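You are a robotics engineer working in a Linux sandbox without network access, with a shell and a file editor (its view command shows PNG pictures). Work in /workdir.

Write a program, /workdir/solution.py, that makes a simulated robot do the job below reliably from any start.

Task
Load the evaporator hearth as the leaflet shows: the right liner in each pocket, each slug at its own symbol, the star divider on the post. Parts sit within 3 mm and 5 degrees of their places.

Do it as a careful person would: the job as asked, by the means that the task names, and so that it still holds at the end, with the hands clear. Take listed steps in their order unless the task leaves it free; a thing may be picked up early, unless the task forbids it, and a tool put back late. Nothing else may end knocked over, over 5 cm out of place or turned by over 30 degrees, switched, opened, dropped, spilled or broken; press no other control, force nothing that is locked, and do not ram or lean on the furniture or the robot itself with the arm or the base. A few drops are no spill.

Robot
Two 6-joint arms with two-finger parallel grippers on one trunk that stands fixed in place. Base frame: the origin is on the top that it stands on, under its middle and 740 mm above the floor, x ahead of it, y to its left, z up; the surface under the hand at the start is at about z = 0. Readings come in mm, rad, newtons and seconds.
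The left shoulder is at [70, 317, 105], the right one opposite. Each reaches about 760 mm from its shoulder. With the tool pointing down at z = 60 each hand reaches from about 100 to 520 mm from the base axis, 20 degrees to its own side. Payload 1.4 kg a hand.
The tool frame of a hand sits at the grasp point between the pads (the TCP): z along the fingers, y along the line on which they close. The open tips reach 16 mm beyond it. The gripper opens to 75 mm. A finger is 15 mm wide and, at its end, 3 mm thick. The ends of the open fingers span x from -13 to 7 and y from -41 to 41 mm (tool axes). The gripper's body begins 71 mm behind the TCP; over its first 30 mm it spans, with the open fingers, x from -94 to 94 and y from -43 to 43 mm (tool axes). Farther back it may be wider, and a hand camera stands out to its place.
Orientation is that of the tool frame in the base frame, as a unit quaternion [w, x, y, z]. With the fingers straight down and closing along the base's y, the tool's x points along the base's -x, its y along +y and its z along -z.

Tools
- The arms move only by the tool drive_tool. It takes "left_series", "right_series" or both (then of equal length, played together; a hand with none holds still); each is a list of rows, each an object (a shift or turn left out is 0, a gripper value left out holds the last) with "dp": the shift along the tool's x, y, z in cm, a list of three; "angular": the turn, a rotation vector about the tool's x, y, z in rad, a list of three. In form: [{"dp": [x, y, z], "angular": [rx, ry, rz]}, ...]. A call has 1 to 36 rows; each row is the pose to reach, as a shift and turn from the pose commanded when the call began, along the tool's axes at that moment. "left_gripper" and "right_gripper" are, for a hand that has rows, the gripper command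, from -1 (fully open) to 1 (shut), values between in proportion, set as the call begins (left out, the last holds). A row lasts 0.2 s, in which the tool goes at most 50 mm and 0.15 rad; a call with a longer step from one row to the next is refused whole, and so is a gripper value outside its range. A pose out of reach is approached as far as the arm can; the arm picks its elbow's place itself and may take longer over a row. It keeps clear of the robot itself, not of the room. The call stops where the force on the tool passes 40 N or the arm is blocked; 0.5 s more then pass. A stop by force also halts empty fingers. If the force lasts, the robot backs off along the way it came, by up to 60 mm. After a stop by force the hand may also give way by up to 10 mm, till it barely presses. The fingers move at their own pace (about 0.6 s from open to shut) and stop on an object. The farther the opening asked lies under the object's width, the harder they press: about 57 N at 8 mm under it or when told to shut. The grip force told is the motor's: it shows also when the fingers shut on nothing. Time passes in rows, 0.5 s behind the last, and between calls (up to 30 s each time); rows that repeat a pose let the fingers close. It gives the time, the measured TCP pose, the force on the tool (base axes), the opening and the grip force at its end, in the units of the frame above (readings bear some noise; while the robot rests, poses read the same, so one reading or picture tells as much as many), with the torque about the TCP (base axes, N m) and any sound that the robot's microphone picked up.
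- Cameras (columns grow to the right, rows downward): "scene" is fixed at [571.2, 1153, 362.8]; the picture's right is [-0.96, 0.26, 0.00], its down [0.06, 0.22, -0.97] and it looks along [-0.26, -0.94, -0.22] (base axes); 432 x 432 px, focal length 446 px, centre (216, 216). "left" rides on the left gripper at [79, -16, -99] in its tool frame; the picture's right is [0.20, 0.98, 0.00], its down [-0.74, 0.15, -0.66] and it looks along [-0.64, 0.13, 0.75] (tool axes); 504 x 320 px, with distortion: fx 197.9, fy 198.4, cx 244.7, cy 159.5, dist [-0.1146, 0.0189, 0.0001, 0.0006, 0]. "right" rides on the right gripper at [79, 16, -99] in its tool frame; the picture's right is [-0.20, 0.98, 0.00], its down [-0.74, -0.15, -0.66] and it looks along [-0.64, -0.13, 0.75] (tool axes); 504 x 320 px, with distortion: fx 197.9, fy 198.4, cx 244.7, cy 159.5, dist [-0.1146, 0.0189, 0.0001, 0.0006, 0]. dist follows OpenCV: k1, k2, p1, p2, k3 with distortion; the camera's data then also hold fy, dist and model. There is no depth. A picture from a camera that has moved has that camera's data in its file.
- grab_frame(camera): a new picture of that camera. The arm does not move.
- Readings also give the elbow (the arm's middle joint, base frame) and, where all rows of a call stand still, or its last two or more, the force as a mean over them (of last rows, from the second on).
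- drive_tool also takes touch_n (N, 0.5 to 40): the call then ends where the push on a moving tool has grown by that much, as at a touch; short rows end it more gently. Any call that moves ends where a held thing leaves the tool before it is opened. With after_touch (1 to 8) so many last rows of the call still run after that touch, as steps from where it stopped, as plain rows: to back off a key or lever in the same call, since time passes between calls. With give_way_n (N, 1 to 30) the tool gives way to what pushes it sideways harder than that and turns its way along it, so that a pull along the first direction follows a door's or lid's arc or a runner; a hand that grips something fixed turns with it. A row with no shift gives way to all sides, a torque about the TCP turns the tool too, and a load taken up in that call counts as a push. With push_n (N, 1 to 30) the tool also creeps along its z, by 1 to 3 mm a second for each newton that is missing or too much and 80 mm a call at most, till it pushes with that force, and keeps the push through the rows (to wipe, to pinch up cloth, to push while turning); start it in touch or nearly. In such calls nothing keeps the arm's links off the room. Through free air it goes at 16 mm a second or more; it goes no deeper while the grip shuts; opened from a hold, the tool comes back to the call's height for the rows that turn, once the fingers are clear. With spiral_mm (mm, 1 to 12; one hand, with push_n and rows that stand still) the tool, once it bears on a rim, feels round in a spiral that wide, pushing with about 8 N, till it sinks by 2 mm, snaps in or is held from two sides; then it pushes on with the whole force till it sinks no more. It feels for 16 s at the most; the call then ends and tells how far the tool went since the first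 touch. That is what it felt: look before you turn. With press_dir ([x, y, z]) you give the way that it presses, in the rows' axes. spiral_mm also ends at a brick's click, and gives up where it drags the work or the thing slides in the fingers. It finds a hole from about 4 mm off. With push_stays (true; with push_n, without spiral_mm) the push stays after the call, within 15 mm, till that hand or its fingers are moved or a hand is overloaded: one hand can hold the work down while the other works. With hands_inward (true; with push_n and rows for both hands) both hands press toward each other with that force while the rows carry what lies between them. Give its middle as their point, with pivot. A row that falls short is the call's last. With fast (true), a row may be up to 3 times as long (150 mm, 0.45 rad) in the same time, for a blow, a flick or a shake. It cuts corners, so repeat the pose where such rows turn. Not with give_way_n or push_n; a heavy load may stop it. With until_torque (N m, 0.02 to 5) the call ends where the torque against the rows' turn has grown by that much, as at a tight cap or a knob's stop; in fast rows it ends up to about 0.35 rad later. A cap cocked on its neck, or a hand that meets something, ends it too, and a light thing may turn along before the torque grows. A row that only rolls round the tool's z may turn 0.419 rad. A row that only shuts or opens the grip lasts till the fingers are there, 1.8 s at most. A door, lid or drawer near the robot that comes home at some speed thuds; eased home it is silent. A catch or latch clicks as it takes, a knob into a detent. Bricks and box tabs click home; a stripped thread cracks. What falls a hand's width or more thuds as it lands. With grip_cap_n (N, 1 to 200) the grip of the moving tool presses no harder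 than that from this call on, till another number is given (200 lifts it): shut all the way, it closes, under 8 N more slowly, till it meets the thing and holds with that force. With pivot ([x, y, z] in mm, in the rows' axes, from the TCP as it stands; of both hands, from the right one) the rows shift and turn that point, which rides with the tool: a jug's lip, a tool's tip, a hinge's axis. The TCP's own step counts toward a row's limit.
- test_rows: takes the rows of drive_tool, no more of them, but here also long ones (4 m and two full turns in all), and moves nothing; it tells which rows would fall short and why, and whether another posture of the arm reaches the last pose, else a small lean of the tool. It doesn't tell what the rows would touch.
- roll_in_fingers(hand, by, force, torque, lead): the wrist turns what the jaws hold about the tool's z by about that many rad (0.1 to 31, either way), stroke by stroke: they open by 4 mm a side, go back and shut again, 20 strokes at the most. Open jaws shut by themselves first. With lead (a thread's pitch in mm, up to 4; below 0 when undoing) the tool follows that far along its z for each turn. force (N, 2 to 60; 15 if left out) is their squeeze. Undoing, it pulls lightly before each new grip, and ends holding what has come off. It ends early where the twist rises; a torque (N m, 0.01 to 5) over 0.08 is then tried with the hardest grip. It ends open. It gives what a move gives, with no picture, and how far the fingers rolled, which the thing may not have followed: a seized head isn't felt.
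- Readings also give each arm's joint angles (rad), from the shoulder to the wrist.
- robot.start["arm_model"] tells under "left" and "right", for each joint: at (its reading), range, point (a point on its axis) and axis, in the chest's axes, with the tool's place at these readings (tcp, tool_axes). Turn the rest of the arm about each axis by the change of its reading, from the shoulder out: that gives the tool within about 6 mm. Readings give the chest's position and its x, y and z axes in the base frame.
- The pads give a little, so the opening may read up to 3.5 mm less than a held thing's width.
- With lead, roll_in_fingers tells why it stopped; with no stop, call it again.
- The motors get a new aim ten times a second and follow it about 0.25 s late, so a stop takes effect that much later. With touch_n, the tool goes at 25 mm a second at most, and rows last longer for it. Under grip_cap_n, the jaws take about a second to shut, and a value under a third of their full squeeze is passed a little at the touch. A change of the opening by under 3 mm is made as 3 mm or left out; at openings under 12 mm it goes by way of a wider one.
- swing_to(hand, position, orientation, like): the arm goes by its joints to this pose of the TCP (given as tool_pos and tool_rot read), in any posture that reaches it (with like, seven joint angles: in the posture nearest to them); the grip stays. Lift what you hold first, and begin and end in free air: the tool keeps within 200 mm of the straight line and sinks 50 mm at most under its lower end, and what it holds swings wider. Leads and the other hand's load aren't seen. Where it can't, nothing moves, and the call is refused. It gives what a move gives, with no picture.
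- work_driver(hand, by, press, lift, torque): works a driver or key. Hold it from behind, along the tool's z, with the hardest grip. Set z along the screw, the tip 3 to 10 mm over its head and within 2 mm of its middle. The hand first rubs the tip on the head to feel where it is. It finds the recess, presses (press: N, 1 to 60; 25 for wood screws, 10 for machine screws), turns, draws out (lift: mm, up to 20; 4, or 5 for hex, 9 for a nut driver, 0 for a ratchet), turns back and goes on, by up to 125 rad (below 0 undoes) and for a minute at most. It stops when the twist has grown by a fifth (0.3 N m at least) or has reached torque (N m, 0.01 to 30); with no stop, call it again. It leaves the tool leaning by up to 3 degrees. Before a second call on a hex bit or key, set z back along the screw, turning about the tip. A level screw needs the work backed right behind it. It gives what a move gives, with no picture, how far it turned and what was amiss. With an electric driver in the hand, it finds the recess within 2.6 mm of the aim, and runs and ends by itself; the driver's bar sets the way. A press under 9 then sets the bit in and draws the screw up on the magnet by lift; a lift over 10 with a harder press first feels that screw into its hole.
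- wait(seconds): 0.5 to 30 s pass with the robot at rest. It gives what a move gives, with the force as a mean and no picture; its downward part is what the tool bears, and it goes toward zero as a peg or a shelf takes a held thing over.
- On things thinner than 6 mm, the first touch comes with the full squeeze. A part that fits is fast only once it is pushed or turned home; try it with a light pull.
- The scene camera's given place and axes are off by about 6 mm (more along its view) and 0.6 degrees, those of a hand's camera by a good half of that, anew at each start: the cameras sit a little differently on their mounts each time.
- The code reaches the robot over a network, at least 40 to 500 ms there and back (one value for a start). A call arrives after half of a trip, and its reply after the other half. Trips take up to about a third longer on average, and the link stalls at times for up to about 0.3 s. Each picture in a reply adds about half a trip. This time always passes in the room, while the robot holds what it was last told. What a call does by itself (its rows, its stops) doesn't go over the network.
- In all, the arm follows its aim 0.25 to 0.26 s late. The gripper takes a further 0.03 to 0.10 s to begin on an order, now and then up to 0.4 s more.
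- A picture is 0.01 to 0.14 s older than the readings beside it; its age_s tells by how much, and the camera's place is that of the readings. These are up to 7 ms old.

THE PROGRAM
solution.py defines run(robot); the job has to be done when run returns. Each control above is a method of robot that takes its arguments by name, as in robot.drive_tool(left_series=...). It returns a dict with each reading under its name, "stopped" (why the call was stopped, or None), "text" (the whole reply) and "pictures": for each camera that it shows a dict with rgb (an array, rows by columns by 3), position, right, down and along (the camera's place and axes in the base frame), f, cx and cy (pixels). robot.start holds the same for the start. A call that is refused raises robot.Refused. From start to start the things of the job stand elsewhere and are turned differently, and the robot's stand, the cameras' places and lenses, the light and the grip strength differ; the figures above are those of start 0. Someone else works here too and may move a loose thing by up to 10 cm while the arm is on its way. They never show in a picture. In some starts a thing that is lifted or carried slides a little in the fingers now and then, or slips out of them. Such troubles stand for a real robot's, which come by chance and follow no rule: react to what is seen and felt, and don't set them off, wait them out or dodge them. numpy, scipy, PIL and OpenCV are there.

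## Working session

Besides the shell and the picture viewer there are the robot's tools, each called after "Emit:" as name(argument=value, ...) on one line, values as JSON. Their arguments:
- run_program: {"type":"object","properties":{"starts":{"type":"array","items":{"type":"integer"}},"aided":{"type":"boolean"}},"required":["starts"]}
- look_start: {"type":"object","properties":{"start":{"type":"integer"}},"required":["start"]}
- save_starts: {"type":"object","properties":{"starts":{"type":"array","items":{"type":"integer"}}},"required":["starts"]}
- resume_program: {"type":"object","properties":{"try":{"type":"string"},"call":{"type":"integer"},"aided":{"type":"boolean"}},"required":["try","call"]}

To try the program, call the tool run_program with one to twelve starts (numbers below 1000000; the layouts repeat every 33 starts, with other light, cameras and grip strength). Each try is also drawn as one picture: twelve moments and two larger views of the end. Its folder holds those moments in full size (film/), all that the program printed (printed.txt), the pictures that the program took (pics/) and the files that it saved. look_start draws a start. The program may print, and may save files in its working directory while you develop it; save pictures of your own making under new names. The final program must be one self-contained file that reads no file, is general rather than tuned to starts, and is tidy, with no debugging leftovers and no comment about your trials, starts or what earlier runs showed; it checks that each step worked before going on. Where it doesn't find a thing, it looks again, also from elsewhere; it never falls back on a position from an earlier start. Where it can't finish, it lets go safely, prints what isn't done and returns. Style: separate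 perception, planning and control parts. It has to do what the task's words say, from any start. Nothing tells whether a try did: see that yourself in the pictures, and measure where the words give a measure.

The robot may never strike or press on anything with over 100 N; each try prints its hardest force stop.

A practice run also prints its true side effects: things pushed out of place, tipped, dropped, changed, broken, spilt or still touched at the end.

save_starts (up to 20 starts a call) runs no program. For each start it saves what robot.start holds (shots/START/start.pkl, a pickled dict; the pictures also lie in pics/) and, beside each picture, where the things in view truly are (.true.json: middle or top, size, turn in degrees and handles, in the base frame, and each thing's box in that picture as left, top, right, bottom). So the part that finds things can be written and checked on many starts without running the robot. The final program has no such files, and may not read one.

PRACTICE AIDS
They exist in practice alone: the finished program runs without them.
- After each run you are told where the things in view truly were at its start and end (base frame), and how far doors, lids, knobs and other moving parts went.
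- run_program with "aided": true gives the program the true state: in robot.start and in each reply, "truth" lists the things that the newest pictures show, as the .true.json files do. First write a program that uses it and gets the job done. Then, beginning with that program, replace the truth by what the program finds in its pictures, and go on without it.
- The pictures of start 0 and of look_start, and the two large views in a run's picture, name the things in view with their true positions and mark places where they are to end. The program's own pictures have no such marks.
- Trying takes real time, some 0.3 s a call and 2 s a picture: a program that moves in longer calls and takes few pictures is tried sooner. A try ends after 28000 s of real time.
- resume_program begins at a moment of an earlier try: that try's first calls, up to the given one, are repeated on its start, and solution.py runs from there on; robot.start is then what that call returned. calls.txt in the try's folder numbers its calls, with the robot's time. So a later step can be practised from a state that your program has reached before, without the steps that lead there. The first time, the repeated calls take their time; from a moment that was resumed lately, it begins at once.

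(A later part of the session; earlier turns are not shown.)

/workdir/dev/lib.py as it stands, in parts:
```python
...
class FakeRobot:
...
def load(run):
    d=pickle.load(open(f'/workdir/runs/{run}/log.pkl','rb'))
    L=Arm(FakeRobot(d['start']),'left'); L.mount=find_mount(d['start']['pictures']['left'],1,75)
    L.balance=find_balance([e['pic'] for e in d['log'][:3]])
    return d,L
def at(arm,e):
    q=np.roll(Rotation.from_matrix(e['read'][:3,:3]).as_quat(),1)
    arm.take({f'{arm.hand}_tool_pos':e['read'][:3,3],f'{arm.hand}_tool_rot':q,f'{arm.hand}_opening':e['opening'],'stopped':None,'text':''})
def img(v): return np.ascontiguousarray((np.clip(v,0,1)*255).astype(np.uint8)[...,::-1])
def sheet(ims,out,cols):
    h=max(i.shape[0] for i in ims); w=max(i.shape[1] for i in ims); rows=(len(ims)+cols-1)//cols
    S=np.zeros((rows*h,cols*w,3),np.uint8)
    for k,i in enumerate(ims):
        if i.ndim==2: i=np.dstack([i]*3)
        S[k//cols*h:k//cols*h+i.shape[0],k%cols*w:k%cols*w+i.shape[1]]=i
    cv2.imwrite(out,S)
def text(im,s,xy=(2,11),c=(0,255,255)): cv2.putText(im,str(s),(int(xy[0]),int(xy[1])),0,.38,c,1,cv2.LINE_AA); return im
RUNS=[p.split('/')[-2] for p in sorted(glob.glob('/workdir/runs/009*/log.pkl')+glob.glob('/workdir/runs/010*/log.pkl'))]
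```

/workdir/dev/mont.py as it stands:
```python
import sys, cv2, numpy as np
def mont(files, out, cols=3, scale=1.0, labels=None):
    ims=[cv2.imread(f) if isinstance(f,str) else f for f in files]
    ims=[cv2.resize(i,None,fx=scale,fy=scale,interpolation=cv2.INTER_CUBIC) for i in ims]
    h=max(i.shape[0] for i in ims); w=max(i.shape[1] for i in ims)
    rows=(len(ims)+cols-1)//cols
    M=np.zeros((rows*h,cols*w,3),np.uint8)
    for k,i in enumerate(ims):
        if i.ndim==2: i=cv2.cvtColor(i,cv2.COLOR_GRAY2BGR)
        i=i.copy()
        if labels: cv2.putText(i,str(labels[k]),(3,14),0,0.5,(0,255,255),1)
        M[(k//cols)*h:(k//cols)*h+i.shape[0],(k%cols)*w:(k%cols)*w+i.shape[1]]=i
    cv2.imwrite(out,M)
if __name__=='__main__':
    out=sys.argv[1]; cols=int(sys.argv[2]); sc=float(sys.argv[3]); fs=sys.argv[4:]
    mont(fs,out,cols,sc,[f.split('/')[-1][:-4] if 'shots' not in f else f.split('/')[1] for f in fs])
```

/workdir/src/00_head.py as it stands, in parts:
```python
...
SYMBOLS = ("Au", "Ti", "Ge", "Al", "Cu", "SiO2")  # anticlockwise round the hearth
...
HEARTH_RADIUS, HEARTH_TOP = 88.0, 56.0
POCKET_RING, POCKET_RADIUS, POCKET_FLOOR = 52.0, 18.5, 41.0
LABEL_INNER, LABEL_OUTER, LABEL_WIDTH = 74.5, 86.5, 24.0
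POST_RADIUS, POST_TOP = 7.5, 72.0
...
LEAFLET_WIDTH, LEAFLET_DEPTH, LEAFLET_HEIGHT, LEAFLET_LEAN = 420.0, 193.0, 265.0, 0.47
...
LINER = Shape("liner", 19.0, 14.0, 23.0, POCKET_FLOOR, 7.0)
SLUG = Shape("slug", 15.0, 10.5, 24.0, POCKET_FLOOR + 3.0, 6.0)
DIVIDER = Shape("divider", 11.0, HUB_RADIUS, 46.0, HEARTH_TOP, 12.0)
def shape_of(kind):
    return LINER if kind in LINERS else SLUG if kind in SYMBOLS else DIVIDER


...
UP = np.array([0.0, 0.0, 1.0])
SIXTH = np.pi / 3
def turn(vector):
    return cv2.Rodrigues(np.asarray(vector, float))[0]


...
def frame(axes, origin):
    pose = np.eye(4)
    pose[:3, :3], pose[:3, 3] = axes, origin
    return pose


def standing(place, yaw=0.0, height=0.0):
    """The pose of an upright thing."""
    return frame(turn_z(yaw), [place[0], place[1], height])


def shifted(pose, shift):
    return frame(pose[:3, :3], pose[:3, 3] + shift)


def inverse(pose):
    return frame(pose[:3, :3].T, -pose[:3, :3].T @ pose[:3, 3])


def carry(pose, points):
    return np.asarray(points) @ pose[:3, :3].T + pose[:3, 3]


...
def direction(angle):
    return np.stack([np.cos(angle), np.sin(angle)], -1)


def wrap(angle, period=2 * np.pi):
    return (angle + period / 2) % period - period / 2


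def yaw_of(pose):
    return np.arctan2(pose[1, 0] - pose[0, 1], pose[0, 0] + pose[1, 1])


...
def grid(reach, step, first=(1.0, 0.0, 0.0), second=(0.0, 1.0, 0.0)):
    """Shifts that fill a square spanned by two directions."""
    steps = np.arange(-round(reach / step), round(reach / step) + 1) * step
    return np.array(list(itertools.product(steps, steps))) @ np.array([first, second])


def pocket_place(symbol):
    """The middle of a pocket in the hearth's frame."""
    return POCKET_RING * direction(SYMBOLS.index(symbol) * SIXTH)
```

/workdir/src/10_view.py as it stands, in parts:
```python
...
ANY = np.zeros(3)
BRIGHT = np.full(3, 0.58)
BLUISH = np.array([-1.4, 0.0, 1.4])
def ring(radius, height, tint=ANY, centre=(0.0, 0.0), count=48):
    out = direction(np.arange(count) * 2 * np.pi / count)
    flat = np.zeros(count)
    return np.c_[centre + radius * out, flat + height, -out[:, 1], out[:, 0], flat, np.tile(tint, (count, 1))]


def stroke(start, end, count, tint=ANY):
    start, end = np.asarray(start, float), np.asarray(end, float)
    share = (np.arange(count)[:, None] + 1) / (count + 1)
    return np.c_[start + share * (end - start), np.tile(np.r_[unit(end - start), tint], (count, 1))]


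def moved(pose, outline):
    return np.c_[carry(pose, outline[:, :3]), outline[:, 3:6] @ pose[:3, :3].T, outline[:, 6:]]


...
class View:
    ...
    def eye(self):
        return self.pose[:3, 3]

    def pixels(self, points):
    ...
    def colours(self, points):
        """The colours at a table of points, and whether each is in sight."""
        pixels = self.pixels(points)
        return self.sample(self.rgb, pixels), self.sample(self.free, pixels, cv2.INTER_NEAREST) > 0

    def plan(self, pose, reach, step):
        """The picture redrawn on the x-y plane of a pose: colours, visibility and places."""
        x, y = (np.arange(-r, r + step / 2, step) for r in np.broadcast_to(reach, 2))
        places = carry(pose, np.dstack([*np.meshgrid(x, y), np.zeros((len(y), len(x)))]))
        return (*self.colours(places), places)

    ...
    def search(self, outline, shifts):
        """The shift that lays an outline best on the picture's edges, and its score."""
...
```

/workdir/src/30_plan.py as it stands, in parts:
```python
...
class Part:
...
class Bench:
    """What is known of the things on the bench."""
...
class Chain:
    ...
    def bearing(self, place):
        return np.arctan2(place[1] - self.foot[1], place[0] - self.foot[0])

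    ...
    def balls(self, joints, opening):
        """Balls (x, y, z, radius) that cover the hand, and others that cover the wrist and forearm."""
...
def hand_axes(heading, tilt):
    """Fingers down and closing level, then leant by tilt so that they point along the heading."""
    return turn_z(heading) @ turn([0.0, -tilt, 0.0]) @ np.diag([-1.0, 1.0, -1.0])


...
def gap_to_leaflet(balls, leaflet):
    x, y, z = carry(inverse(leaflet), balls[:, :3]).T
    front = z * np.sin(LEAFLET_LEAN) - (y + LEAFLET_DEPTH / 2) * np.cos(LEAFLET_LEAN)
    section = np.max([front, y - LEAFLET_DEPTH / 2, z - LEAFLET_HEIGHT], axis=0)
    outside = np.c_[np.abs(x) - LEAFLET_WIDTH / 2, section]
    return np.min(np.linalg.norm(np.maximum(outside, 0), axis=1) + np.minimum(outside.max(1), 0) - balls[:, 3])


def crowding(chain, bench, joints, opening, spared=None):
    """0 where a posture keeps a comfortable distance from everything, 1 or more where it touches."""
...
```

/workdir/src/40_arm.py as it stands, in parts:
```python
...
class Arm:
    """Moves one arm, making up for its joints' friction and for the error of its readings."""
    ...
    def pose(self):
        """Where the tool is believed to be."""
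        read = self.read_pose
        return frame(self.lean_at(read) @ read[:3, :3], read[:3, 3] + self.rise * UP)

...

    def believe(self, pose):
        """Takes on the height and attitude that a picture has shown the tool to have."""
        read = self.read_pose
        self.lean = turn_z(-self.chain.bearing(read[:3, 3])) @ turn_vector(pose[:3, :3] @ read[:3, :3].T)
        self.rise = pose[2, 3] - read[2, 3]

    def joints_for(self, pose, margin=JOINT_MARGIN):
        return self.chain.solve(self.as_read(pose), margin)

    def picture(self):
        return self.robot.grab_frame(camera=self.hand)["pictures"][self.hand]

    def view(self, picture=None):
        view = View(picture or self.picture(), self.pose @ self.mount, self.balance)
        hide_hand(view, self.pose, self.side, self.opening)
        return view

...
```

View /workdir/view/a.png

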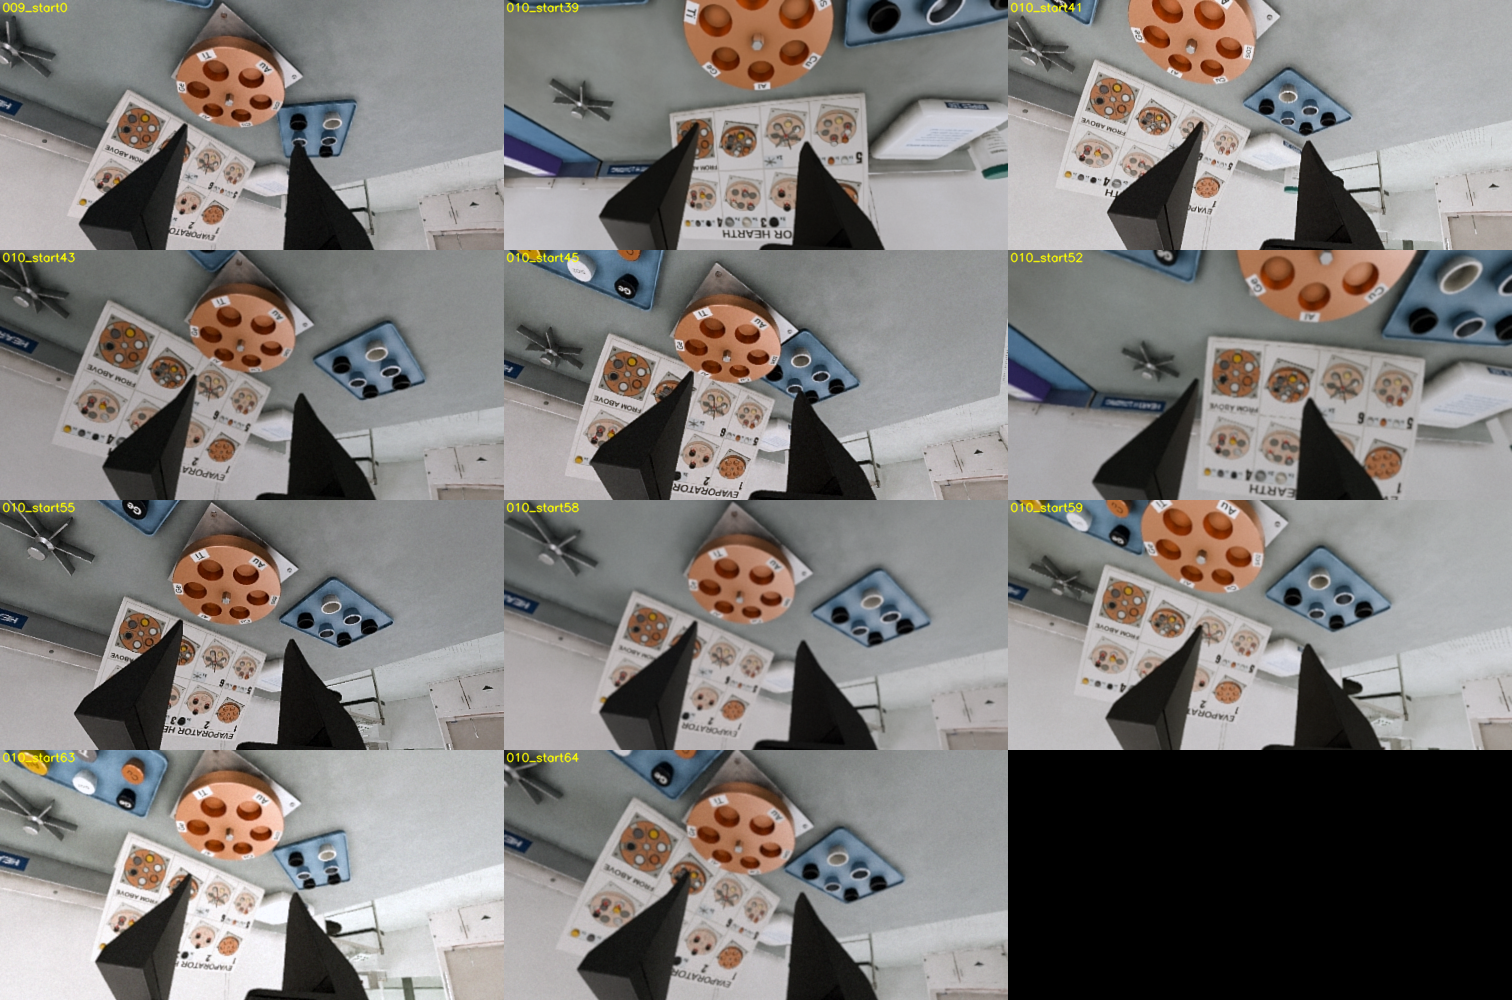

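```bash
cd /workdir && cat > /tmp/t.py <<'EOF'
exec(open('/workdir/dev/lib.py').read())
for r,n in (('010_start52','leaflet'),('010_start59','star divider')):
    d,L=load(r)
    for e in d['log']: print(e['tag'],e['read'][:3,3],[(x['centre'],x['yaw']) for x in e['truth'] if x['name']==n])
ims=[]
for r in RUNS[:9]:
    d,L=load(r); C=0;W=0
    for e in d['log'][:3]:
        at(L,e); v=L.view(e['pic']); c,ok,pl=v.plan(standing((300,150),0,20),500,2)
        w=ok*(np.exp(-np.abs(v.pixels(pl)[...,0]-245)/3)+1e-60); C=C+c*w[...,None].astype(float); W=W+w
    ims.append(text(img(C/(W[...,None]+1e-99)),r))
sheet(ims,'view/a.png',3)
EOF
python3 /tmp/t.py
```

```text
sweep [225.  390.4 225.1] [([498.0, 337.0, 133.0], -92.0)]
sweep [240.6 243.5 231.1] [([498.0, 337.0, 133.0], -92.0)]
sweep [146.1 126.7 231. ] [([498.0, 337.0, 133.0], -92.0)]
liner [256.2 522.2 155.7] [([498.0, 337.0, 133.0], -92.0)]
liner [283.1 547.2 114.9] [([498.0, 337.0, 133.0], -92.0)]
hearth [408.1 192.6 127.3] [([498.0, 337.0, 133.0], -92.0)]
hearthlow [519.9 246.9 131.7] [([579.0, 350.0, 144.0], -90.0)]
hearthlow [437.4 223.5  86.6] [([561.0, 350.0, 133.0], -90.0)]
slug [174.6  84.9 138.5] []
slug [184.6  64.1 114. ] []
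star [405.1  28.  180.2] [([561.0, 350.0, 133.0], -90.0)]
star [462.9 -19.5 117.6] [([561.0, 350.0, 133.0], -90.0)]
sweep [227.7 390.1 225.6] [([343.0, -293.0, 23.0], -142.0)]
sweep [239.9 242.4 231.5] [([343.0, -293.0, 23.0], -142.0)]
sweep [145.6 130.4 226.1] [([343.0, -293.0, 23.0], -142.0)]
liner [424.3 321.6 152.4] [([343.0, -293.0, 23.0], -142.0)]
liner [469.2 323.8 114.9] [([343.0, -293.0, 23.0], -142.0)]
hearth [276.3 154.1 158.9] [([343.0, -293.0, 23.0], -142.0)]
hearthlow [277.1 175.3  87.9] [([343.0, -293.0, 23.0], -142.0)]
hearthlow [243.8 127.1  88.2] [([343.0, -293.0, 23.0], -142.0)]
slug [194.2 -26.1 136.4] [([343.0, -293.0, 23.0], -142.0)]
slug [206.  -50.6 115.1] [([343.0, -293.0, 23.0], -142.0)]
star [ 284.8 -177.5  158.3] [([343.0, -293.0, 23.0], -142.0)]
star [ 309.  -256.8  119.1] [([294.0, -241.0, 23.0], -142.0)]
```

View /workdir/view/a.png

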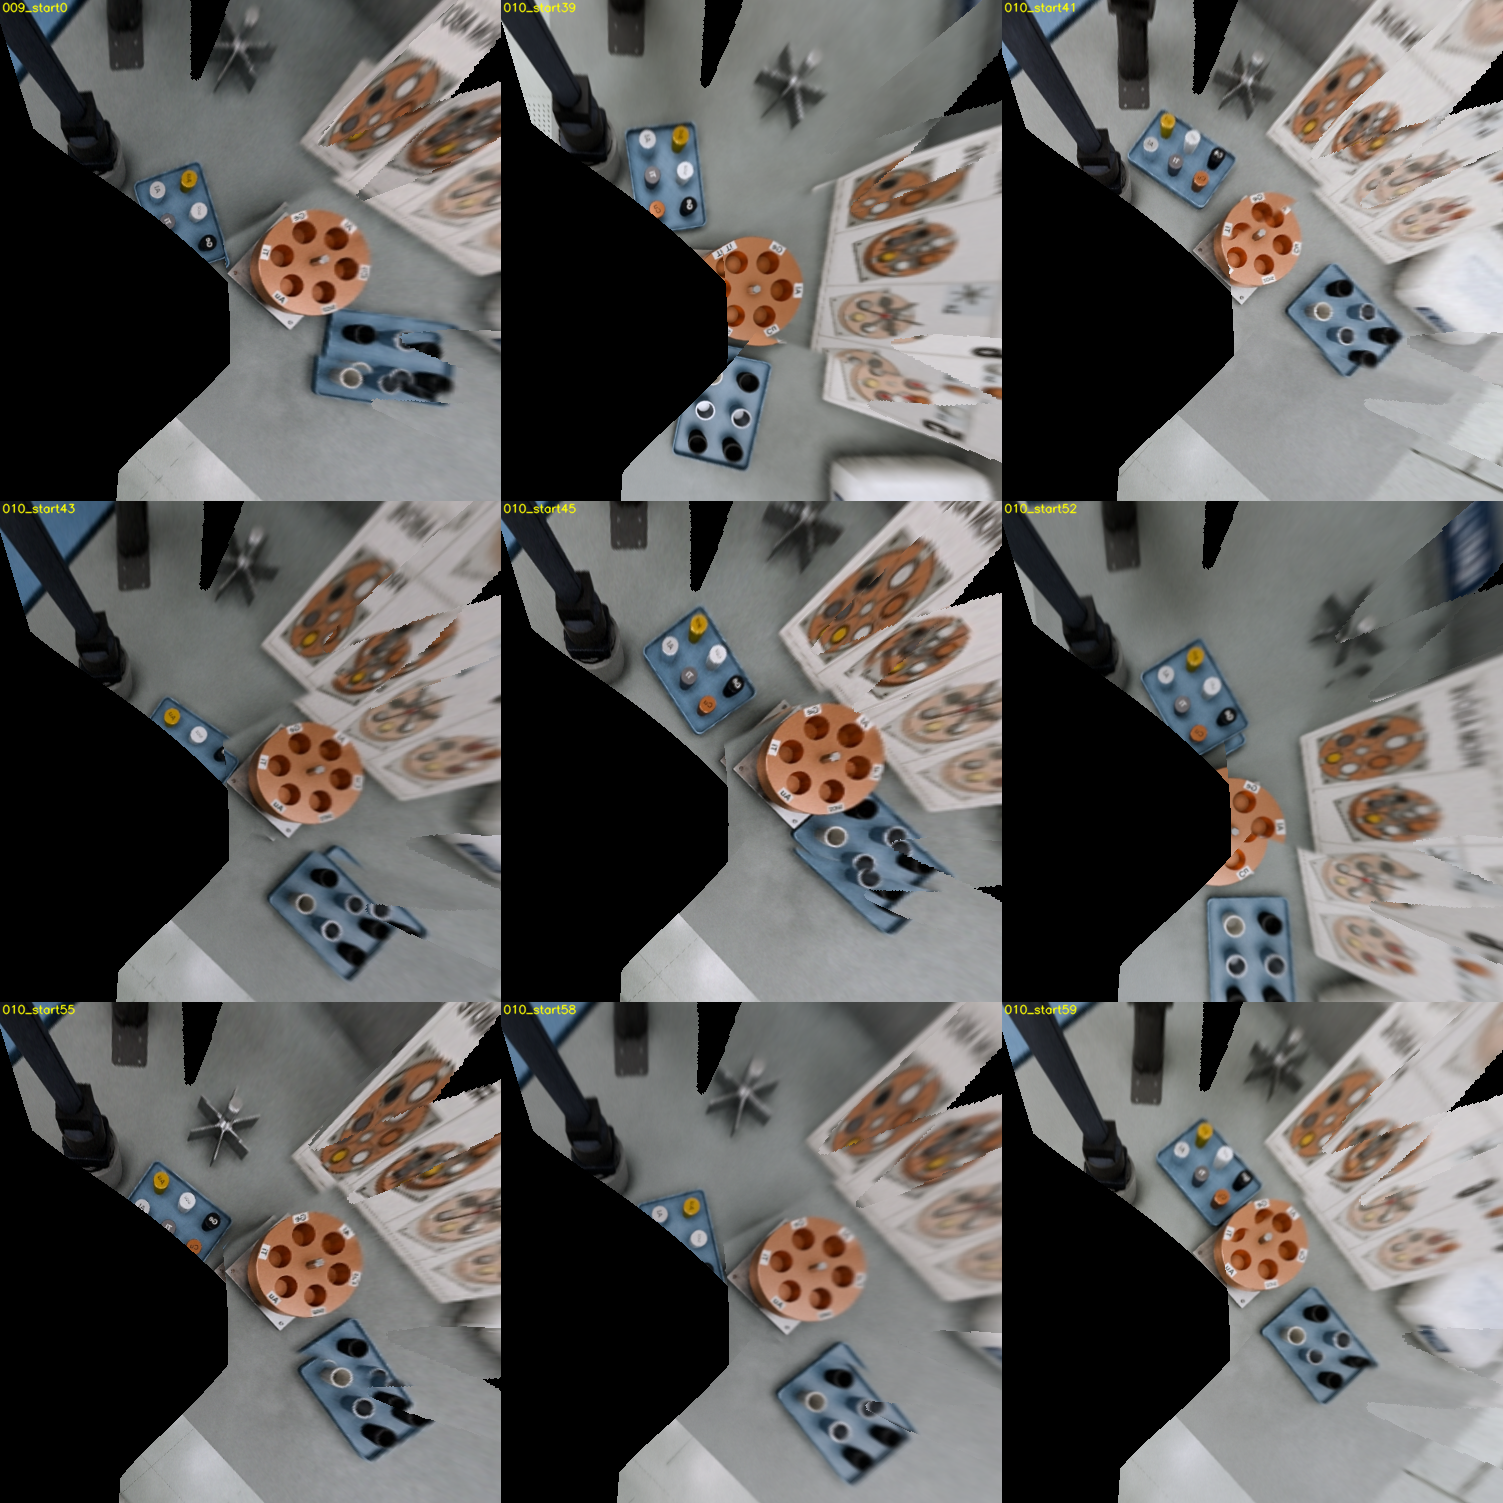

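```bash
cd /workdir && cat > src/15_plan_view.py <<'EOF'
# ======================================================================================
# Perception: searching a level plane
# ======================================================================================


def warmth(colours):
    """Above 0 for copper, below 0 for the blue of the trays."""
    return (colours[..., 0] - colours[..., 2]) / (colours.sum(-1) + 0.15)


class Chart:
    """A picture redrawn from above on a level plane, where flat outlines keep their shape."""

    def __init__(self, view, middle, height, reach, step):
        self.step = step
        self.colours, seen, self.places = view.plan(standing(middle, 0.0, height), reach, step)
        self.seen = cv2.erode(seen.astype(np.float32), np.ones((3, 3)))
        smooth = cv2.GaussianBlur(self.colours, (0, 0), 0.8)
        x, y = (cv2.Scharr(smooth, -1, *order, scale=1 / 32) for order in ((1, 0), (0, 1)))
        weight = self.seen / ((x * x + y * y).sum(2) + 0.015 ** 2)
        self.grain = [(x * x - y * y).sum(2) * weight, 2 * (x * y).sum(2) * weight]

    def gather(self, image, offsets, weights=1.0):
        """For each place, the weighted sum of an image at offsets from it."""
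        cells = np.round(offsets[:, :2] / self.step).astype(int)
        half = np.abs(cells).max()
        kernel = np.zeros((2 * half + 1, 2 * half + 1), np.float32)
        np.add.at(kernel, (half + cells[:, 1], half + cells[:, 0]), weights)
        return cv2.filter2D(image.astype(np.float32), -1, kernel, borderType=cv2.BORDER_CONSTANT)

    def visible(self, offsets):
        return 0.85 * self.gather(self.seen, offsets) + 0.15 * len(offsets)

    def cover(self, image, offsets):
        """For each place, the mean of an image over those offsets that are in sight."""
        return self.gather(image * self.seen, offsets) / self.visible(offsets)

    def match(self, outline):
        """For each place, how well the edges run along an outline laid there (1 at best)."""
        x, y = outline[:, 3], outline[:, 4]
        total = self.gather(self.grain[0], outline, y * y - x * x) + self.gather(self.grain[1], outline, -2 * x * y)
        return total / self.visible(outline)

    def best(self, outline, yaws, bonus=0.0):
        """The score and the upright pose at which an outline matches best."""
        scores = np.array([self.match(moved(standing((0, 0), yaw), outline)) + bonus for yaw in yaws])
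        index, row, column = np.unravel_index(scores.argmax(), scores.shape)
        return scores.max(), standing(self.places[row, column], yaws[index])


def disc(radius, step):
    offsets = grid(radius, step)
    return offsets[np.linalg.norm(offsets, axis=1) <= radius]


def unhidden(outline, eye, drums):
    """The points of an outline that no upright drum (x, y, radius, top) hides from the eye."""
    for x, y, radius, top in drums:
        start, height = outline[:, :2] - (x, y), outline[:, 2]
        way = (eye[:2] - outline[:, :2]) * ((top - height) / (eye[2] - height))[:, None]
        share = np.clip(-np.sum(start * way, axis=1) / (np.sum(way * way, axis=1) + 1e-9), 0, 1)
        outline = outline[(height > top - 0.5) | (np.linalg.norm(start + share[:, None] * way, axis=1) > radius + 1.5)]
    return outline


def level(arm, view, pose, outline, slack, reaches=(3, 2, 1.5, 1.5)):
    """Fits the outline of a thing that stands on the bench and learns the hand's height and lean from it.

    The thing is sought within slack of its pose. Returns its new pose, or None if it isn't there.
    """
    placed = moved(pose, outline)
    shift, _ = view.search(placed, grid(slack, max(1.0, slack / 10)))
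    tool = arm.pose[:3, 3]
    fit = view.fit(moved(shifted(pose, shift), outline), frame(np.eye(3), tool), [15, 15, *arm.doubt, 0.06], reaches)
    if fit.quality < 0.4 or fit.seen < 0.2:
        return None
    found = fit.motion @ shifted(pose, shift)
    righting = turn(np.cross(found[:3, 2], UP))
    mend = frame(righting, tool - righting @ tool)
    mend[2, 3] -= (mend @ found)[2, 3]
    arm.believe(mend @ arm.pose, fit.spread[2:5])
    view.pose = mend @ view.pose
    level.fit = fit
    return mend @ found


EOF
cat > src/20_hearth.py <<'EOF'
# ======================================================================================
# Perception: the hearth
# ======================================================================================

COARSE_TO_FINE = (8, 6, 4, 3, 2, 1.5, 1.5)


def hearth_outline(loaded=(), eye=None):
    """The hearth's edges in its own frame, less those that what is loaded hides from the eye."""
    rim = ring(HEARTH_RADIUS, HEARTH_TOP, count=120)
    pieces = [rim[np.abs(wrap(np.arctan2(rim[:, 1], rim[:, 0]), SIXTH)) > 0.18]]
    drums = [(0.0, 0.0, POST_RADIUS, POST_TOP)]
    half = LABEL_WIDTH / 2
    corners = np.c_[[[LABEL_OUTER, half], [LABEL_INNER, half], [LABEL_INNER, -half], [LABEL_OUTER, -half]], [HEARTH_TOP] * 4]
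    label = np.vstack([stroke(start, end, count, BLUISH) for start, end, count in zip(corners, corners[1:], (3, 6, 3))])
    for index, symbol in enumerate(SYMBOLS):
        place = pocket_place(symbol)
        shapes = [shape_of(kind) for kind, pocket in loaded if pocket == symbol]
        drums += [(*place, shape.radius, shape.seat + shape.height) for shape in shapes]
        pieces.append(moved(standing((0, 0), index * SIXTH), label))
        pieces.append(ring(LINER.radius, LINER.seat + LINER.height, ANY, place, 16) if shapes
                      else ring(POCKET_RADIUS, HEARTH_TOP, -BRIGHT, place, 28))
    return np.vstack(pieces) if eye is None else unhidden(np.vstack(pieces), eye, drums)


def spot_hearth(view, middle, reach):
    """The score and the rough pose of the best copper disc with six pockets in a picture."""
    chart = Chart(view, middle, HEARTH_TOP, reach, 4.0)
    copper = chart.cover(np.clip(warmth(chart.colours) / 0.05 - 1, 0, 1), disc(70, 4.0))
    return chart.best(hearth_outline(), np.arange(8) * SIXTH / 8, copper - 1)


def fix_hearth(arm, view, hearth, loaded=(), slack=10.0, reaches=(3, 2, 1.5, 1.5)):
    return level(arm, view, hearth, hearth_outline(loaded, carry(inverse(hearth), view.eye)), slack, reaches)


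EOF
python3 - <<'EOF'
s=open('/workdir/src/40_arm.py').read()
s=s.replace("def believe(self, pose):","def believe(self, pose, doubt):").replace("        self.rise = pose[2, 3] - read[2, 3]\n","        self.rise, self.doubt = pose[2, 3] - read[2, 3], doubt\n")
open('/workdir/src/40_arm.py','w').write(s)
EOF
cat >> dev/lib.py <<'EOF'
def draw(v,outs,k=1,im=None,c=(0,255,0)):
    if im is None: im=cv2.resize(img(v.rgb),None,fx=k,fy=k,interpolation=cv2.INTER_CUBIC)
    for p in (v.pixels(outs[:,:3])+.5)*k-.5: cv2.circle(im,tuple(np.round(p*16).astype(int).tolist()),8,c,-1,cv2.LINE_AA,4)
    return im
EOF
cat > /tmp/t.py <<'EOF'
exec(open('/workdir/dev/lib.py').read())
ims=[]
for r in RUNS:
    d,L=load(r); res=[]
    t0=time.time()
    for e in d['log'][:3]:
        at(L,e); v=L.view(e['pic']); res.append(spot_hearth(v,(300,200),420))
    k=int(np.argmax([s for s,p in res])); H=res[k][1]; e=d['log'][k]; at(L,e); v=L.view(e['pic'])
    H2=fix_hearth(L,v,H,reaches=COARSE_TO_FINE)
    print(r,np.array([s for s,p in res]),H[:2,3],round(time.time()-t0,1),end=' ')
    if H2 is not None: H=H2; print(H[:2,3],np.degrees(yaw_of(H)).round(1),round(level.fit.quality,2),np.degrees(L.lean),round(L.rise,1),L.doubt*[1,57,57])
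    else: print('FAIL')
    for e in d['log']:
        if e['tag'].startswith('hearth'):
            at(L,e); v=L.view(e['pic']); H2=fix_hearth(L,v,H,slack=25 if e['tag']=='hearth' else 10,reaches=COARSE_TO_FINE[2:])
            if H2 is None: print('   fail'); continue
            H=H2; print('    ',H[:2,3],np.degrees(yaw_of(H)).round(1),round(level.fit.quality,2),np.degrees(L.lean),round(L.rise,1),L.doubt*[1,57,57])
    ims.append(text(draw(v,moved(H,hearth_outline((),carry(inverse(H),v.eye))))[:250],r))
sheet(ims,'view/a.png',3)
EOF
python3 /tmp/t.py
```

```text
009_start0 [0.44 0.64 0.69] [384. 172.] 0.3 [368.85 179.19] 13.3 0.91 [-0.39  2.4   0.  ] -4.2 [1.13 0.18 0.18]
     [369.48 192.94] 12.6 0.78 [0.05 2.39 0.01] 0.6 [0.3  0.26 0.25]
     [370.79 194.03] 12.8 0.7 [-0.22  2.29  0.  ] -0.6 [0.17 0.14 0.13]
     [371.52 190.19] 13.0 0.76 [-0.23  2.34  0.  ] -1.5 [0.24 0.1  0.12]
     [369.41 195.78] 12.7 0.66 [-0.39  2.23 -0.  ] -1.1 [0.19 0.14 0.16]
010_start39 [0.16 0.72 0.42] [276. 232.] 0.3 [271.55 244.05] 0.9 0.86 [3.26 1.45 0.  ] -2.2 [0.6  0.32 0.27]
     [268.04 245.11] 2.3 0.8 [3.12 1.09 0.01] -0.4 [0.36 0.3  0.27]
     [267.94 243.96] 1.7 0.64 [ 3.02  1.68 -0.01] -0.2 [0.26 0.14 0.15]
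     [271.15 244.79] 1.7 0.65 [ 2.95  1.49 -0.  ] 0.2 [0.15 0.15 0.14]
010_start41 [-0.52  0.54  0.68] [304. 144.] 0.3 [308.64 133.39] 13.8 0.88 [-0.69 -2.53 -0.  ] 3.2 [1.04 0.22 0.22]
   fail
010_start43 [0.28 0.75 0.54] [380. 200.] 0.3 [371.17 194.5 ] 13.3 0.92 [-2.67  0.69 -0.  ] -1.3 [1.07 0.23 0.23]
     [370.78 196.67] 12.3 0.78 [-2.    0.77  0.01] 0.7 [0.32 0.24 0.24]
     [369.75 197.79] 12.5 0.66 [-2.59  0.7   0.  ] 0.9 [0.2  0.15 0.17]
     [371.33 194.8 ] 13.0 0.77 [-2.69  0.51 -0.  ] 0.4 [0.25 0.16 0.12]
010_start45 [0.48 0.4  0.68] [368. 168.] 0.2 [358.75 181.93] 15.5 0.92 [0.9  3.96 0.  ] -5.7 [1.17 0.19 0.2 ]
     [368.2 192. ] 15.5 0.76 [ 0.77  4.28 -0.01] 0.4 [0.28 0.31 0.31]
     [367.23 188.72] 15.9 0.67 [ 0.7   4.1  -0.01] -0.6 [0.24 0.13 0.14]
     [369.24 192.91] 15.8 0.56 [ 0.63  4.23 -0.01] -2.2 [0.26 0.23 0.26]
010_start52 [0.01 0.49 0.19] [244. 300.] 0.2 [225.17 296.63] 55.8 0.79 [-1.98  2.9   0.  ] -5.5 [1.12 0.5  0.47]
   fail
   fail
   fail
010_start55 [0.53 0.73 0.56] [380. 188.] 0.3 [369.89 197.31] 16.6 0.92 [2.06 1.37 0.  ] -2.2 [1.04 0.23 0.23]
     [368.77 195.31] 17.1 0.79 [ 1.61  1.35 -0.  ] 1.5 [0.33 0.24 0.24]
     [369.27 195.09] 16.9 0.77 [ 1.61  1.31 -0.  ] 0.6 [0.23 0.17 0.13]
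     [368.96 196.39] 17.2 0.78 [ 1.72  1.28 -0.  ] 0.7 [0.21 0.13 0.1 ]
010_start58 [0.49 0.75 0.73] [380. 192.] 0.3 [368.81 195.16] 14.4 0.87 [-0.61  1.34  0.  ] -3.4 [1.06 0.23 0.23]
     [368.54 195.2 ] 14.0 0.75 [-0.52  1.55  0.  ] -0.2 [0.35 0.24 0.24]
     [369.96 197.05] 14.4 0.68 [-0.78  1.4  -0.  ] -0.0 [0.19 0.15 0.17]
     [371.08 195.04] 14.6 0.76 [-0.69  1.28 -0.  ] -0.6 [0.23 0.17 0.13]
010_start59 [-0.53  0.53  0.71] [304. 152.] 0.2 [307.53 146.47] 18.3 0.84 [-0.3  -1.83  0.  ] 1.6 [0.97 0.21 0.2 ]
     [301.65 135.19] 17.5 0.8 [-1.45 -2.56  0.02] -0.0 [0.43 0.24 0.23]
     [301.56 134.54] 17.9 0.75 [-1.56 -2.52  0.02] -0.4 [0.3  0.16 0.13]
     [303.26 136.4 ] 18.0 0.77 [-1.17 -2.39  0.01] 0.4 [0.26 0.13 0.13]
010_start63 [0.43 0.39 0.23] [384. 176.] 0.3 [381.   193.11] 15.5 0.86 [ 3.86 -3.32 -0.  ] 5.0 [2.48 0.32 0.4 ]
     [366.47 202.96] 16.9 0.78 [ 4.09 -3.18 -0.01] 2.2 [0.53 0.22 0.23]
     [369.9  199.43] 16.9 0.73 [ 4.   -3.64  0.01] 3.5 [0.17 0.13 0.13]
     [366.44 201.56] 16.7 0.71 [ 4.04 -3.27 -0.01] 3.5 [0.18 0.12 0.12]
010_start64 [0.34 0.71 0.5 ] [384. 200.] 0.3 [370.68 194.22] 13.6 0.87 [-2.78  1.6  -0.  ] -2.6 [1.03 0.23 0.23]
     [369.15 195.09] 12.5 0.78 [-2.2   1.65  0.01] -0.2 [0.33 0.26 0.25]
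     [370.82 193.72] 12.9 0.76 [-2.56  1.32 -0.  ] -0.3 [0.21 0.17 0.12]
     [369.23 195.62] 12.8 0.71 [-2.54  1.28 -0.  ] -0.2 [0.21 0.12 0.11]
```

```bash
cd /workdir && cat >> dev/lib.py <<'EOF'
def calib(r):
    d,L=load(r); res=[]
    for e in d['log'][:3]:
        at(L,e); v=L.view(e['pic']); res.append(spot_hearth(v,(300,200),420))
    k=int(np.argmax([s for s,p in res])); H=res[k][1]; e=d['log'][k]; at(L,e); v=L.view(e['pic'])
    H=fix_hearth(L,v,H,reaches=COARSE_TO_FINE)
    T={}
    for e in [d['start']]+d['log'][:5]+[e for e in d['log'] if e['tag']=='slug']:
        for x in e['truth']: T.setdefault(x['name']+str(x['centre']) if 'liner' in x['name'][3:] else x['name'],x)
    return d,L,H,T
def tp(x): return standing(x['centre'],np.radians(x['yaw']),x['foot_top_z'][0])
EOF
cat > /tmp/t.py <<'EOF'
exec(open('/workdir/dev/lib.py').read())
ims=[];lab=[]
for r in RUNS:
    d,L,H,T=calib(r)
    for e in d['log']:
        if e['tag']=='hearth':
            at(L,e); v=L.view(e['pic']); H2=fix_hearth(L,v,H,slack=25,reaches=COARSE_TO_FINE[2:])
            if H2 is not None:
                lab.append(np.hstack([img(v.plan(H2@standing(80.5*direction(k*SIXTH),k*SIXTH+np.pi/2,56),(15,8),.25)[0][::-1]) for k in range(6)]))
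            if r in ('009_start0','010_start39','010_start55','010_start41','010_start59','010_start52'):
                if r!='010_start55': e=d['log'][1]; at(L,e); v=L.view(e['pic'])
                S=tp(T['leaflet'])@frame(turn([np.pi/2-LEAFLET_LEAN,0,0]),[0,-LEAFLET_DEPTH/2,0])@standing((0,150))
                im=img(v.plan(S,(250,180),1)[0][::-1])
                for x in range(-200,201,100):
                    for y in range(0,301,100): cv2.circle(im,(250+x,330-y),2,(0,255,0),-1)
                ims.append(text(im,r))
sheet(ims,'view/a.png',3); sheet(lab,'view/b.png',2)
a=cv2.imread('view/a.png');b=cv2.imread('view/b.png'); cv2.imwrite('view/a.png',np.vstack([a[:,:1452],b[:,:1452]]))
EOF
python3 /tmp/t.py
```

```text
(no output)
```

View /workdir/view/a.png

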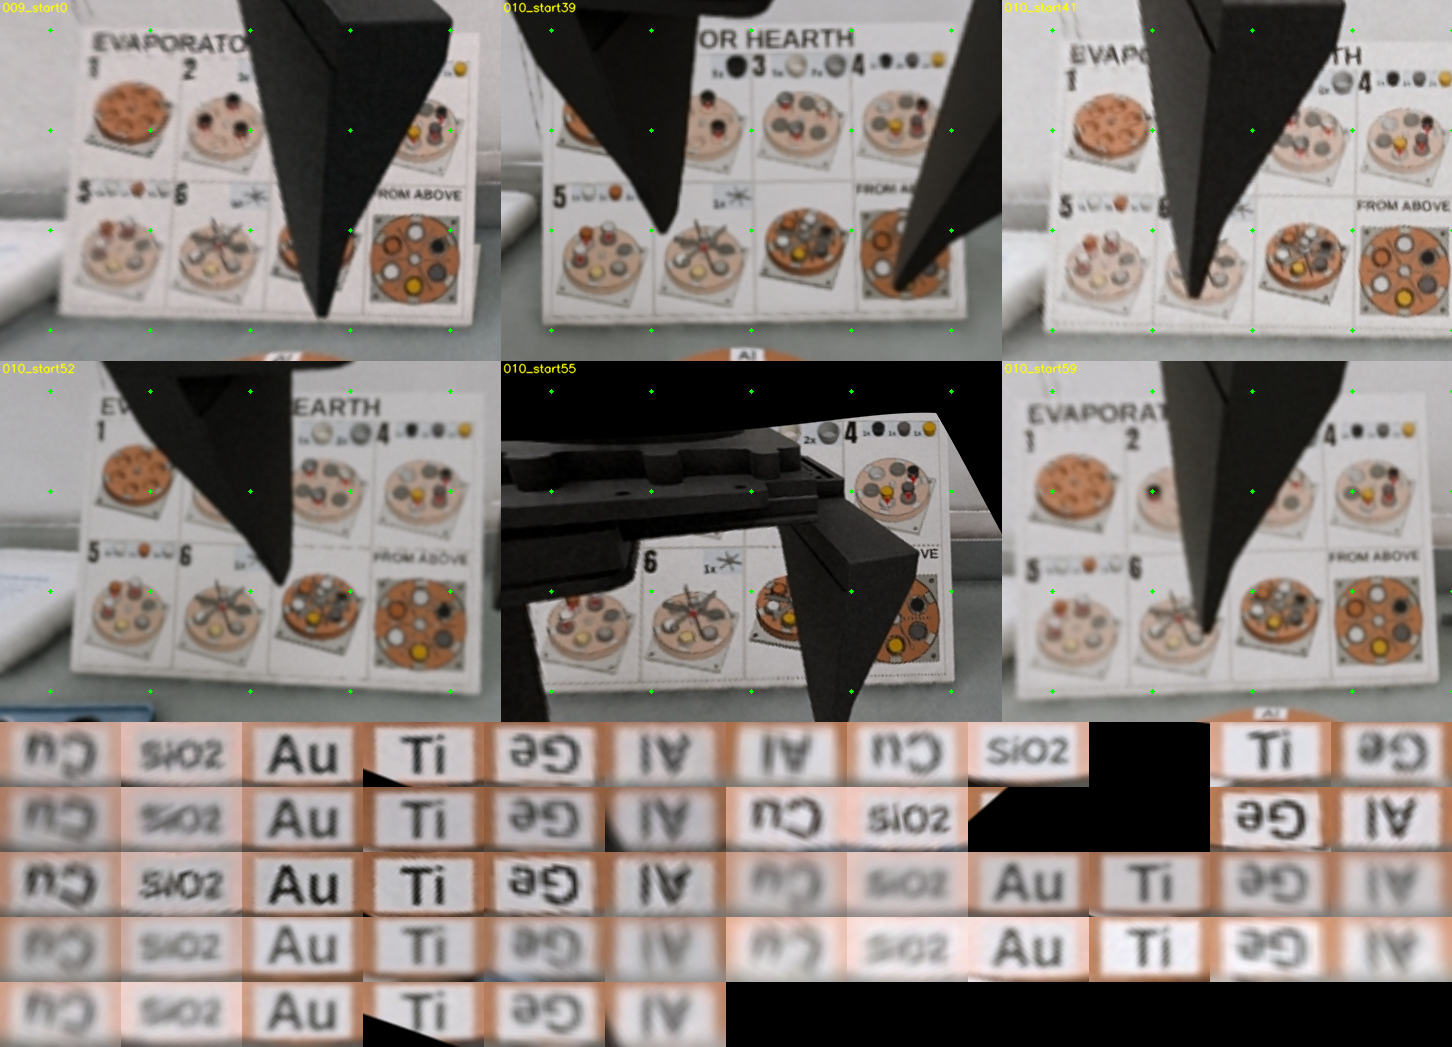

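```bash
cd /workdir && cat >> dev/lib.py <<'EOF'
NAMES={'gold':'Au','titanium':'Ti','germanium':'Ge','aluminium':'Al','copper':'Cu','silica':'SiO2','graphite':'graphite','alumina':'alumina','molybdenum':'molybdenum','star':'divider'}
def truths(i):
    t={}
    for f in glob.glob(f'/workdir/shots/{i}/pics/*.true.json'):
        j=json.load(open(f))
        for x in (j if isinstance(j,list) else j.get('things',j.get('truth'))): t[x['name']+str(x['centre'])]=x
    return list(t.values())
def true_bench(i):
    b=Bench(); b.hearth=standing((303,135),np.radians(135)) if i in (8,11,17,26) else standing((269,245),np.pi) if i==6 else standing((228,300),np.pi) if i==19 else standing((369,195),np.radians(135))
    for x in truths(i):
        n=x['name'].split()[0]
        if n=='leaflet': b.leaflet=tp(x)
        if n in NAMES: b.loose.append(Part(NAMES[n],tp(x)))
        if x['name'].endswith('tray'): b.trays[n]=tp(x)
    return b
EOF
cat > /tmp/t.py <<'EOF'
exec(open('/workdir/dev/lib.py').read())
for i in range(33):
    L=Arm(FakeRobot(start(i)),'left'); b=true_bench(i)
    def g(p,t):
        ax=hand_axes(L.chain.bearing(p),t); return frame(ax,p-ax@[0,0,14])
    def mint(p):
        for t in np.arange(.1,1,.05):
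            if all(L.joints_for(g(p+[0,0,z],t)) is not None for z in (0,50)): return t
    def gap(p,t):
        q=L.joints_for(g(p,t))
        return gap_to_leaflet(np.vstack(L.chain.balls(q,55)),b.leaflet) if q is not None else -99
    s=f'{i:2d} '
    for sh in (LINER,SLUG,DIVIDER):
        R=[]
        for p in b.loose:
            if shape_of(p.kind) is sh:
                c=p.pose[:3,3]+[0,0,sh.height-sh.bite]; t=mint(c)
                if t is None: R.append((9,0,0)); continue
                R.append((t,gap(c,t),crowding(L.chain,b,L.joints_for(g(c,t)),55,p)))
        R=np.array(R); s+=f'{sh.name} tilt {np.degrees(R[:,0].max()):3.0f} gap {R[:,1].min():4.0f} crowd {R[:,2].max():4.1f} | '
    s+=' '.join(f"{min(gap(carry(b.hearth,[*pocket_place(k),57]),t) for k in SYMBOLS):4.0f}" for t in (.1,.3,.5))
    print(s)
EOF
python3 /tmp/t.py
```

```text
 0 liner tilt  29 gap  134 crowd  0.0 | slug tilt   6 gap  184 crowd  2.3 | divider tilt  26 gap  141 crowd  0.0 |  116  137  140
 1 liner tilt  29 gap   89 crowd  0.0 | slug tilt   6 gap  162 crowd  2.0 | divider tilt   6 gap   95 crowd  0.0 |   66   88   92
 2 liner tilt  14 gap  186 crowd  0.0 | slug tilt   6 gap  201 crowd  2.8 | divider tilt   6 gap  106 crowd  0.0 |   94  118  123
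 3 liner tilt  11 gap  153 crowd  0.0 | slug tilt   6 gap  135 crowd  0.0 | divider tilt  26 gap   94 crowd  0.0 |  109  133  139
 4 liner tilt  23 gap   60 crowd  0.0 | slug tilt   6 gap  104 crowd  1.0 | divider tilt  17 gap  136 crowd  0.0 |   62   85   89
 5 liner tilt  29 gap  122 crowd  0.0 | slug tilt   6 gap  161 crowd  2.3 | divider tilt  17 gap   83 crowd  0.0 |  123  145  149
 6 liner tilt   6 gap  110 crowd  1.3 | slug tilt   6 gap  219 crowd  0.9 | divider tilt  29 gap  152 crowd  0.0 |   96  120  125
 7 liner tilt  32 gap  121 crowd  0.0 | slug tilt   6 gap   93 crowd  0.1 | divider tilt  20 gap  131 crowd  0.0 |   62   84   87
 8 liner tilt  26 gap   95 crowd  0.0 | slug tilt   6 gap   98 crowd  0.2 | divider tilt  37 gap   45 crowd  0.0 |  145  169  175
 9 liner tilt  34 gap  107 crowd  0.0 | slug tilt   6 gap  190 crowd  1.0 | divider tilt  11 gap   84 crowd  0.0 |  121  143  148
10 liner tilt  23 gap  155 crowd  0.0 | slug tilt   6 gap  169 crowd  2.5 | divider tilt  29 gap   69 crowd  0.0 |   58   81   86
11 liner tilt   9 gap  125 crowd  0.0 | slug tilt   6 gap   37 crowd  0.0 | divider tilt  43 gap   64 crowd  0.0 |  104  128  134
12 liner tilt  20 gap   61 crowd  0.0 | slug tilt   6 gap   95 crowd  0.0 | divider tilt  40 gap   41 crowd  0.0 |   61   85   90
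13 liner tilt  29 gap  161 crowd  0.0 | slug tilt   6 gap  160 crowd  1.0 | divider tilt  14 gap   68 crowd  0.0 |  121  143  148
14 liner tilt  26 gap  114 crowd  0.0 | slug tilt   6 gap  153 crowd  0.7 | divider tilt  26 gap  121 crowd  0.0 |   80  102  107
15 liner tilt   9 gap  171 crowd  0.0 | slug tilt   6 gap  160 crowd  2.3 | divider tilt   9 gap   62 crowd  0.0 |   68   90   94
16 liner tilt  20 gap  178 crowd  0.0 | slug tilt   6 gap  248 crowd  2.4 | divider tilt  20 gap  158 crowd  0.0 |  146  170  174
17 liner tilt  20 gap  111 crowd  0.0 | slug tilt   6 gap   69 crowd  0.0 | divider tilt  37 gap   66 crowd  0.0 |  134  158  164
18 liner tilt  14 gap  145 crowd  0.0 | slug tilt   6 gap  127 crowd  0.3 | divider tilt  34 gap   66 crowd  0.0 |   97  120  125
19 liner tilt   6 gap   49 crowd  0.0 | slug tilt   6 gap  119 crowd  0.4 | divider tilt  26 gap   61 crowd  0.0 |   97  121  128
20 liner tilt  11 gap  244 crowd  0.0 | slug tilt   6 gap  212 crowd  1.6 | divider tilt   9 gap  195 crowd  0.0 |  126  148  152
21 liner tilt  23 gap  154 crowd  0.0 | slug tilt   6 gap   67 crowd  0.0 | divider tilt  34 gap   86 crowd  0.0 |   84  106  110
22 liner tilt  26 gap  155 crowd  0.0 | slug tilt   6 gap  175 crowd  0.4 | divider tilt   6 gap  114 crowd  0.0 |  110  133  137
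23 liner tilt  11 gap  175 crowd  0.0 | slug tilt   6 gap  197 crowd  0.9 | divider tilt  26 gap  147 crowd  0.0 |  113  137  144
24 liner tilt  26 gap  137 crowd  0.0 | slug tilt   6 gap  187 crowd  1.3 | divider tilt   9 gap   79 crowd  0.0 |  107  129  134
25 liner tilt  23 gap  203 crowd  0.0 | slug tilt   6 gap  212 crowd  3.5 | divider tilt  14 gap  108 crowd  0.0 |  116  139  144
26 liner tilt  14 gap  103 crowd  0.0 | slug tilt   6 gap   72 crowd  0.0 | divider tilt  49 gap   24 crowd  0.2 |  112  136  143
27 liner tilt  34 gap   95 crowd  0.0 | slug tilt   6 gap  194 crowd  3.3 | divider tilt   9 gap  137 crowd  0.0 |  111  135  140
28 liner tilt  14 gap  197 crowd  0.0 | slug tilt   6 gap   82 crowd  0.0 | divider tilt  11 gap   62 crowd  0.0 |   80  100  102
29 liner tilt  26 gap  182 crowd  0.0 | slug tilt   6 gap  207 crowd  2.0 | divider tilt  11 gap   93 crowd  0.0 |  121  143  148
30 liner tilt  34 gap  114 crowd  0.0 | slug tilt   6 gap   69 crowd  0.0 | divider tilt  26 gap  104 crowd  0.0 |  108  129  133
31 liner tilt  20 gap  101 crowd  0.0 | slug tilt   6 gap   55 crowd  1.2 | divider tilt  23 gap  110 crowd  0.0 |   36   57   61
32 liner tilt  17 gap  123 crowd  0.0 | slug tilt   6 gap  118 crowd  0.5 | divider tilt   9 gap  100 crowd  0.0 |   61   85   90
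```

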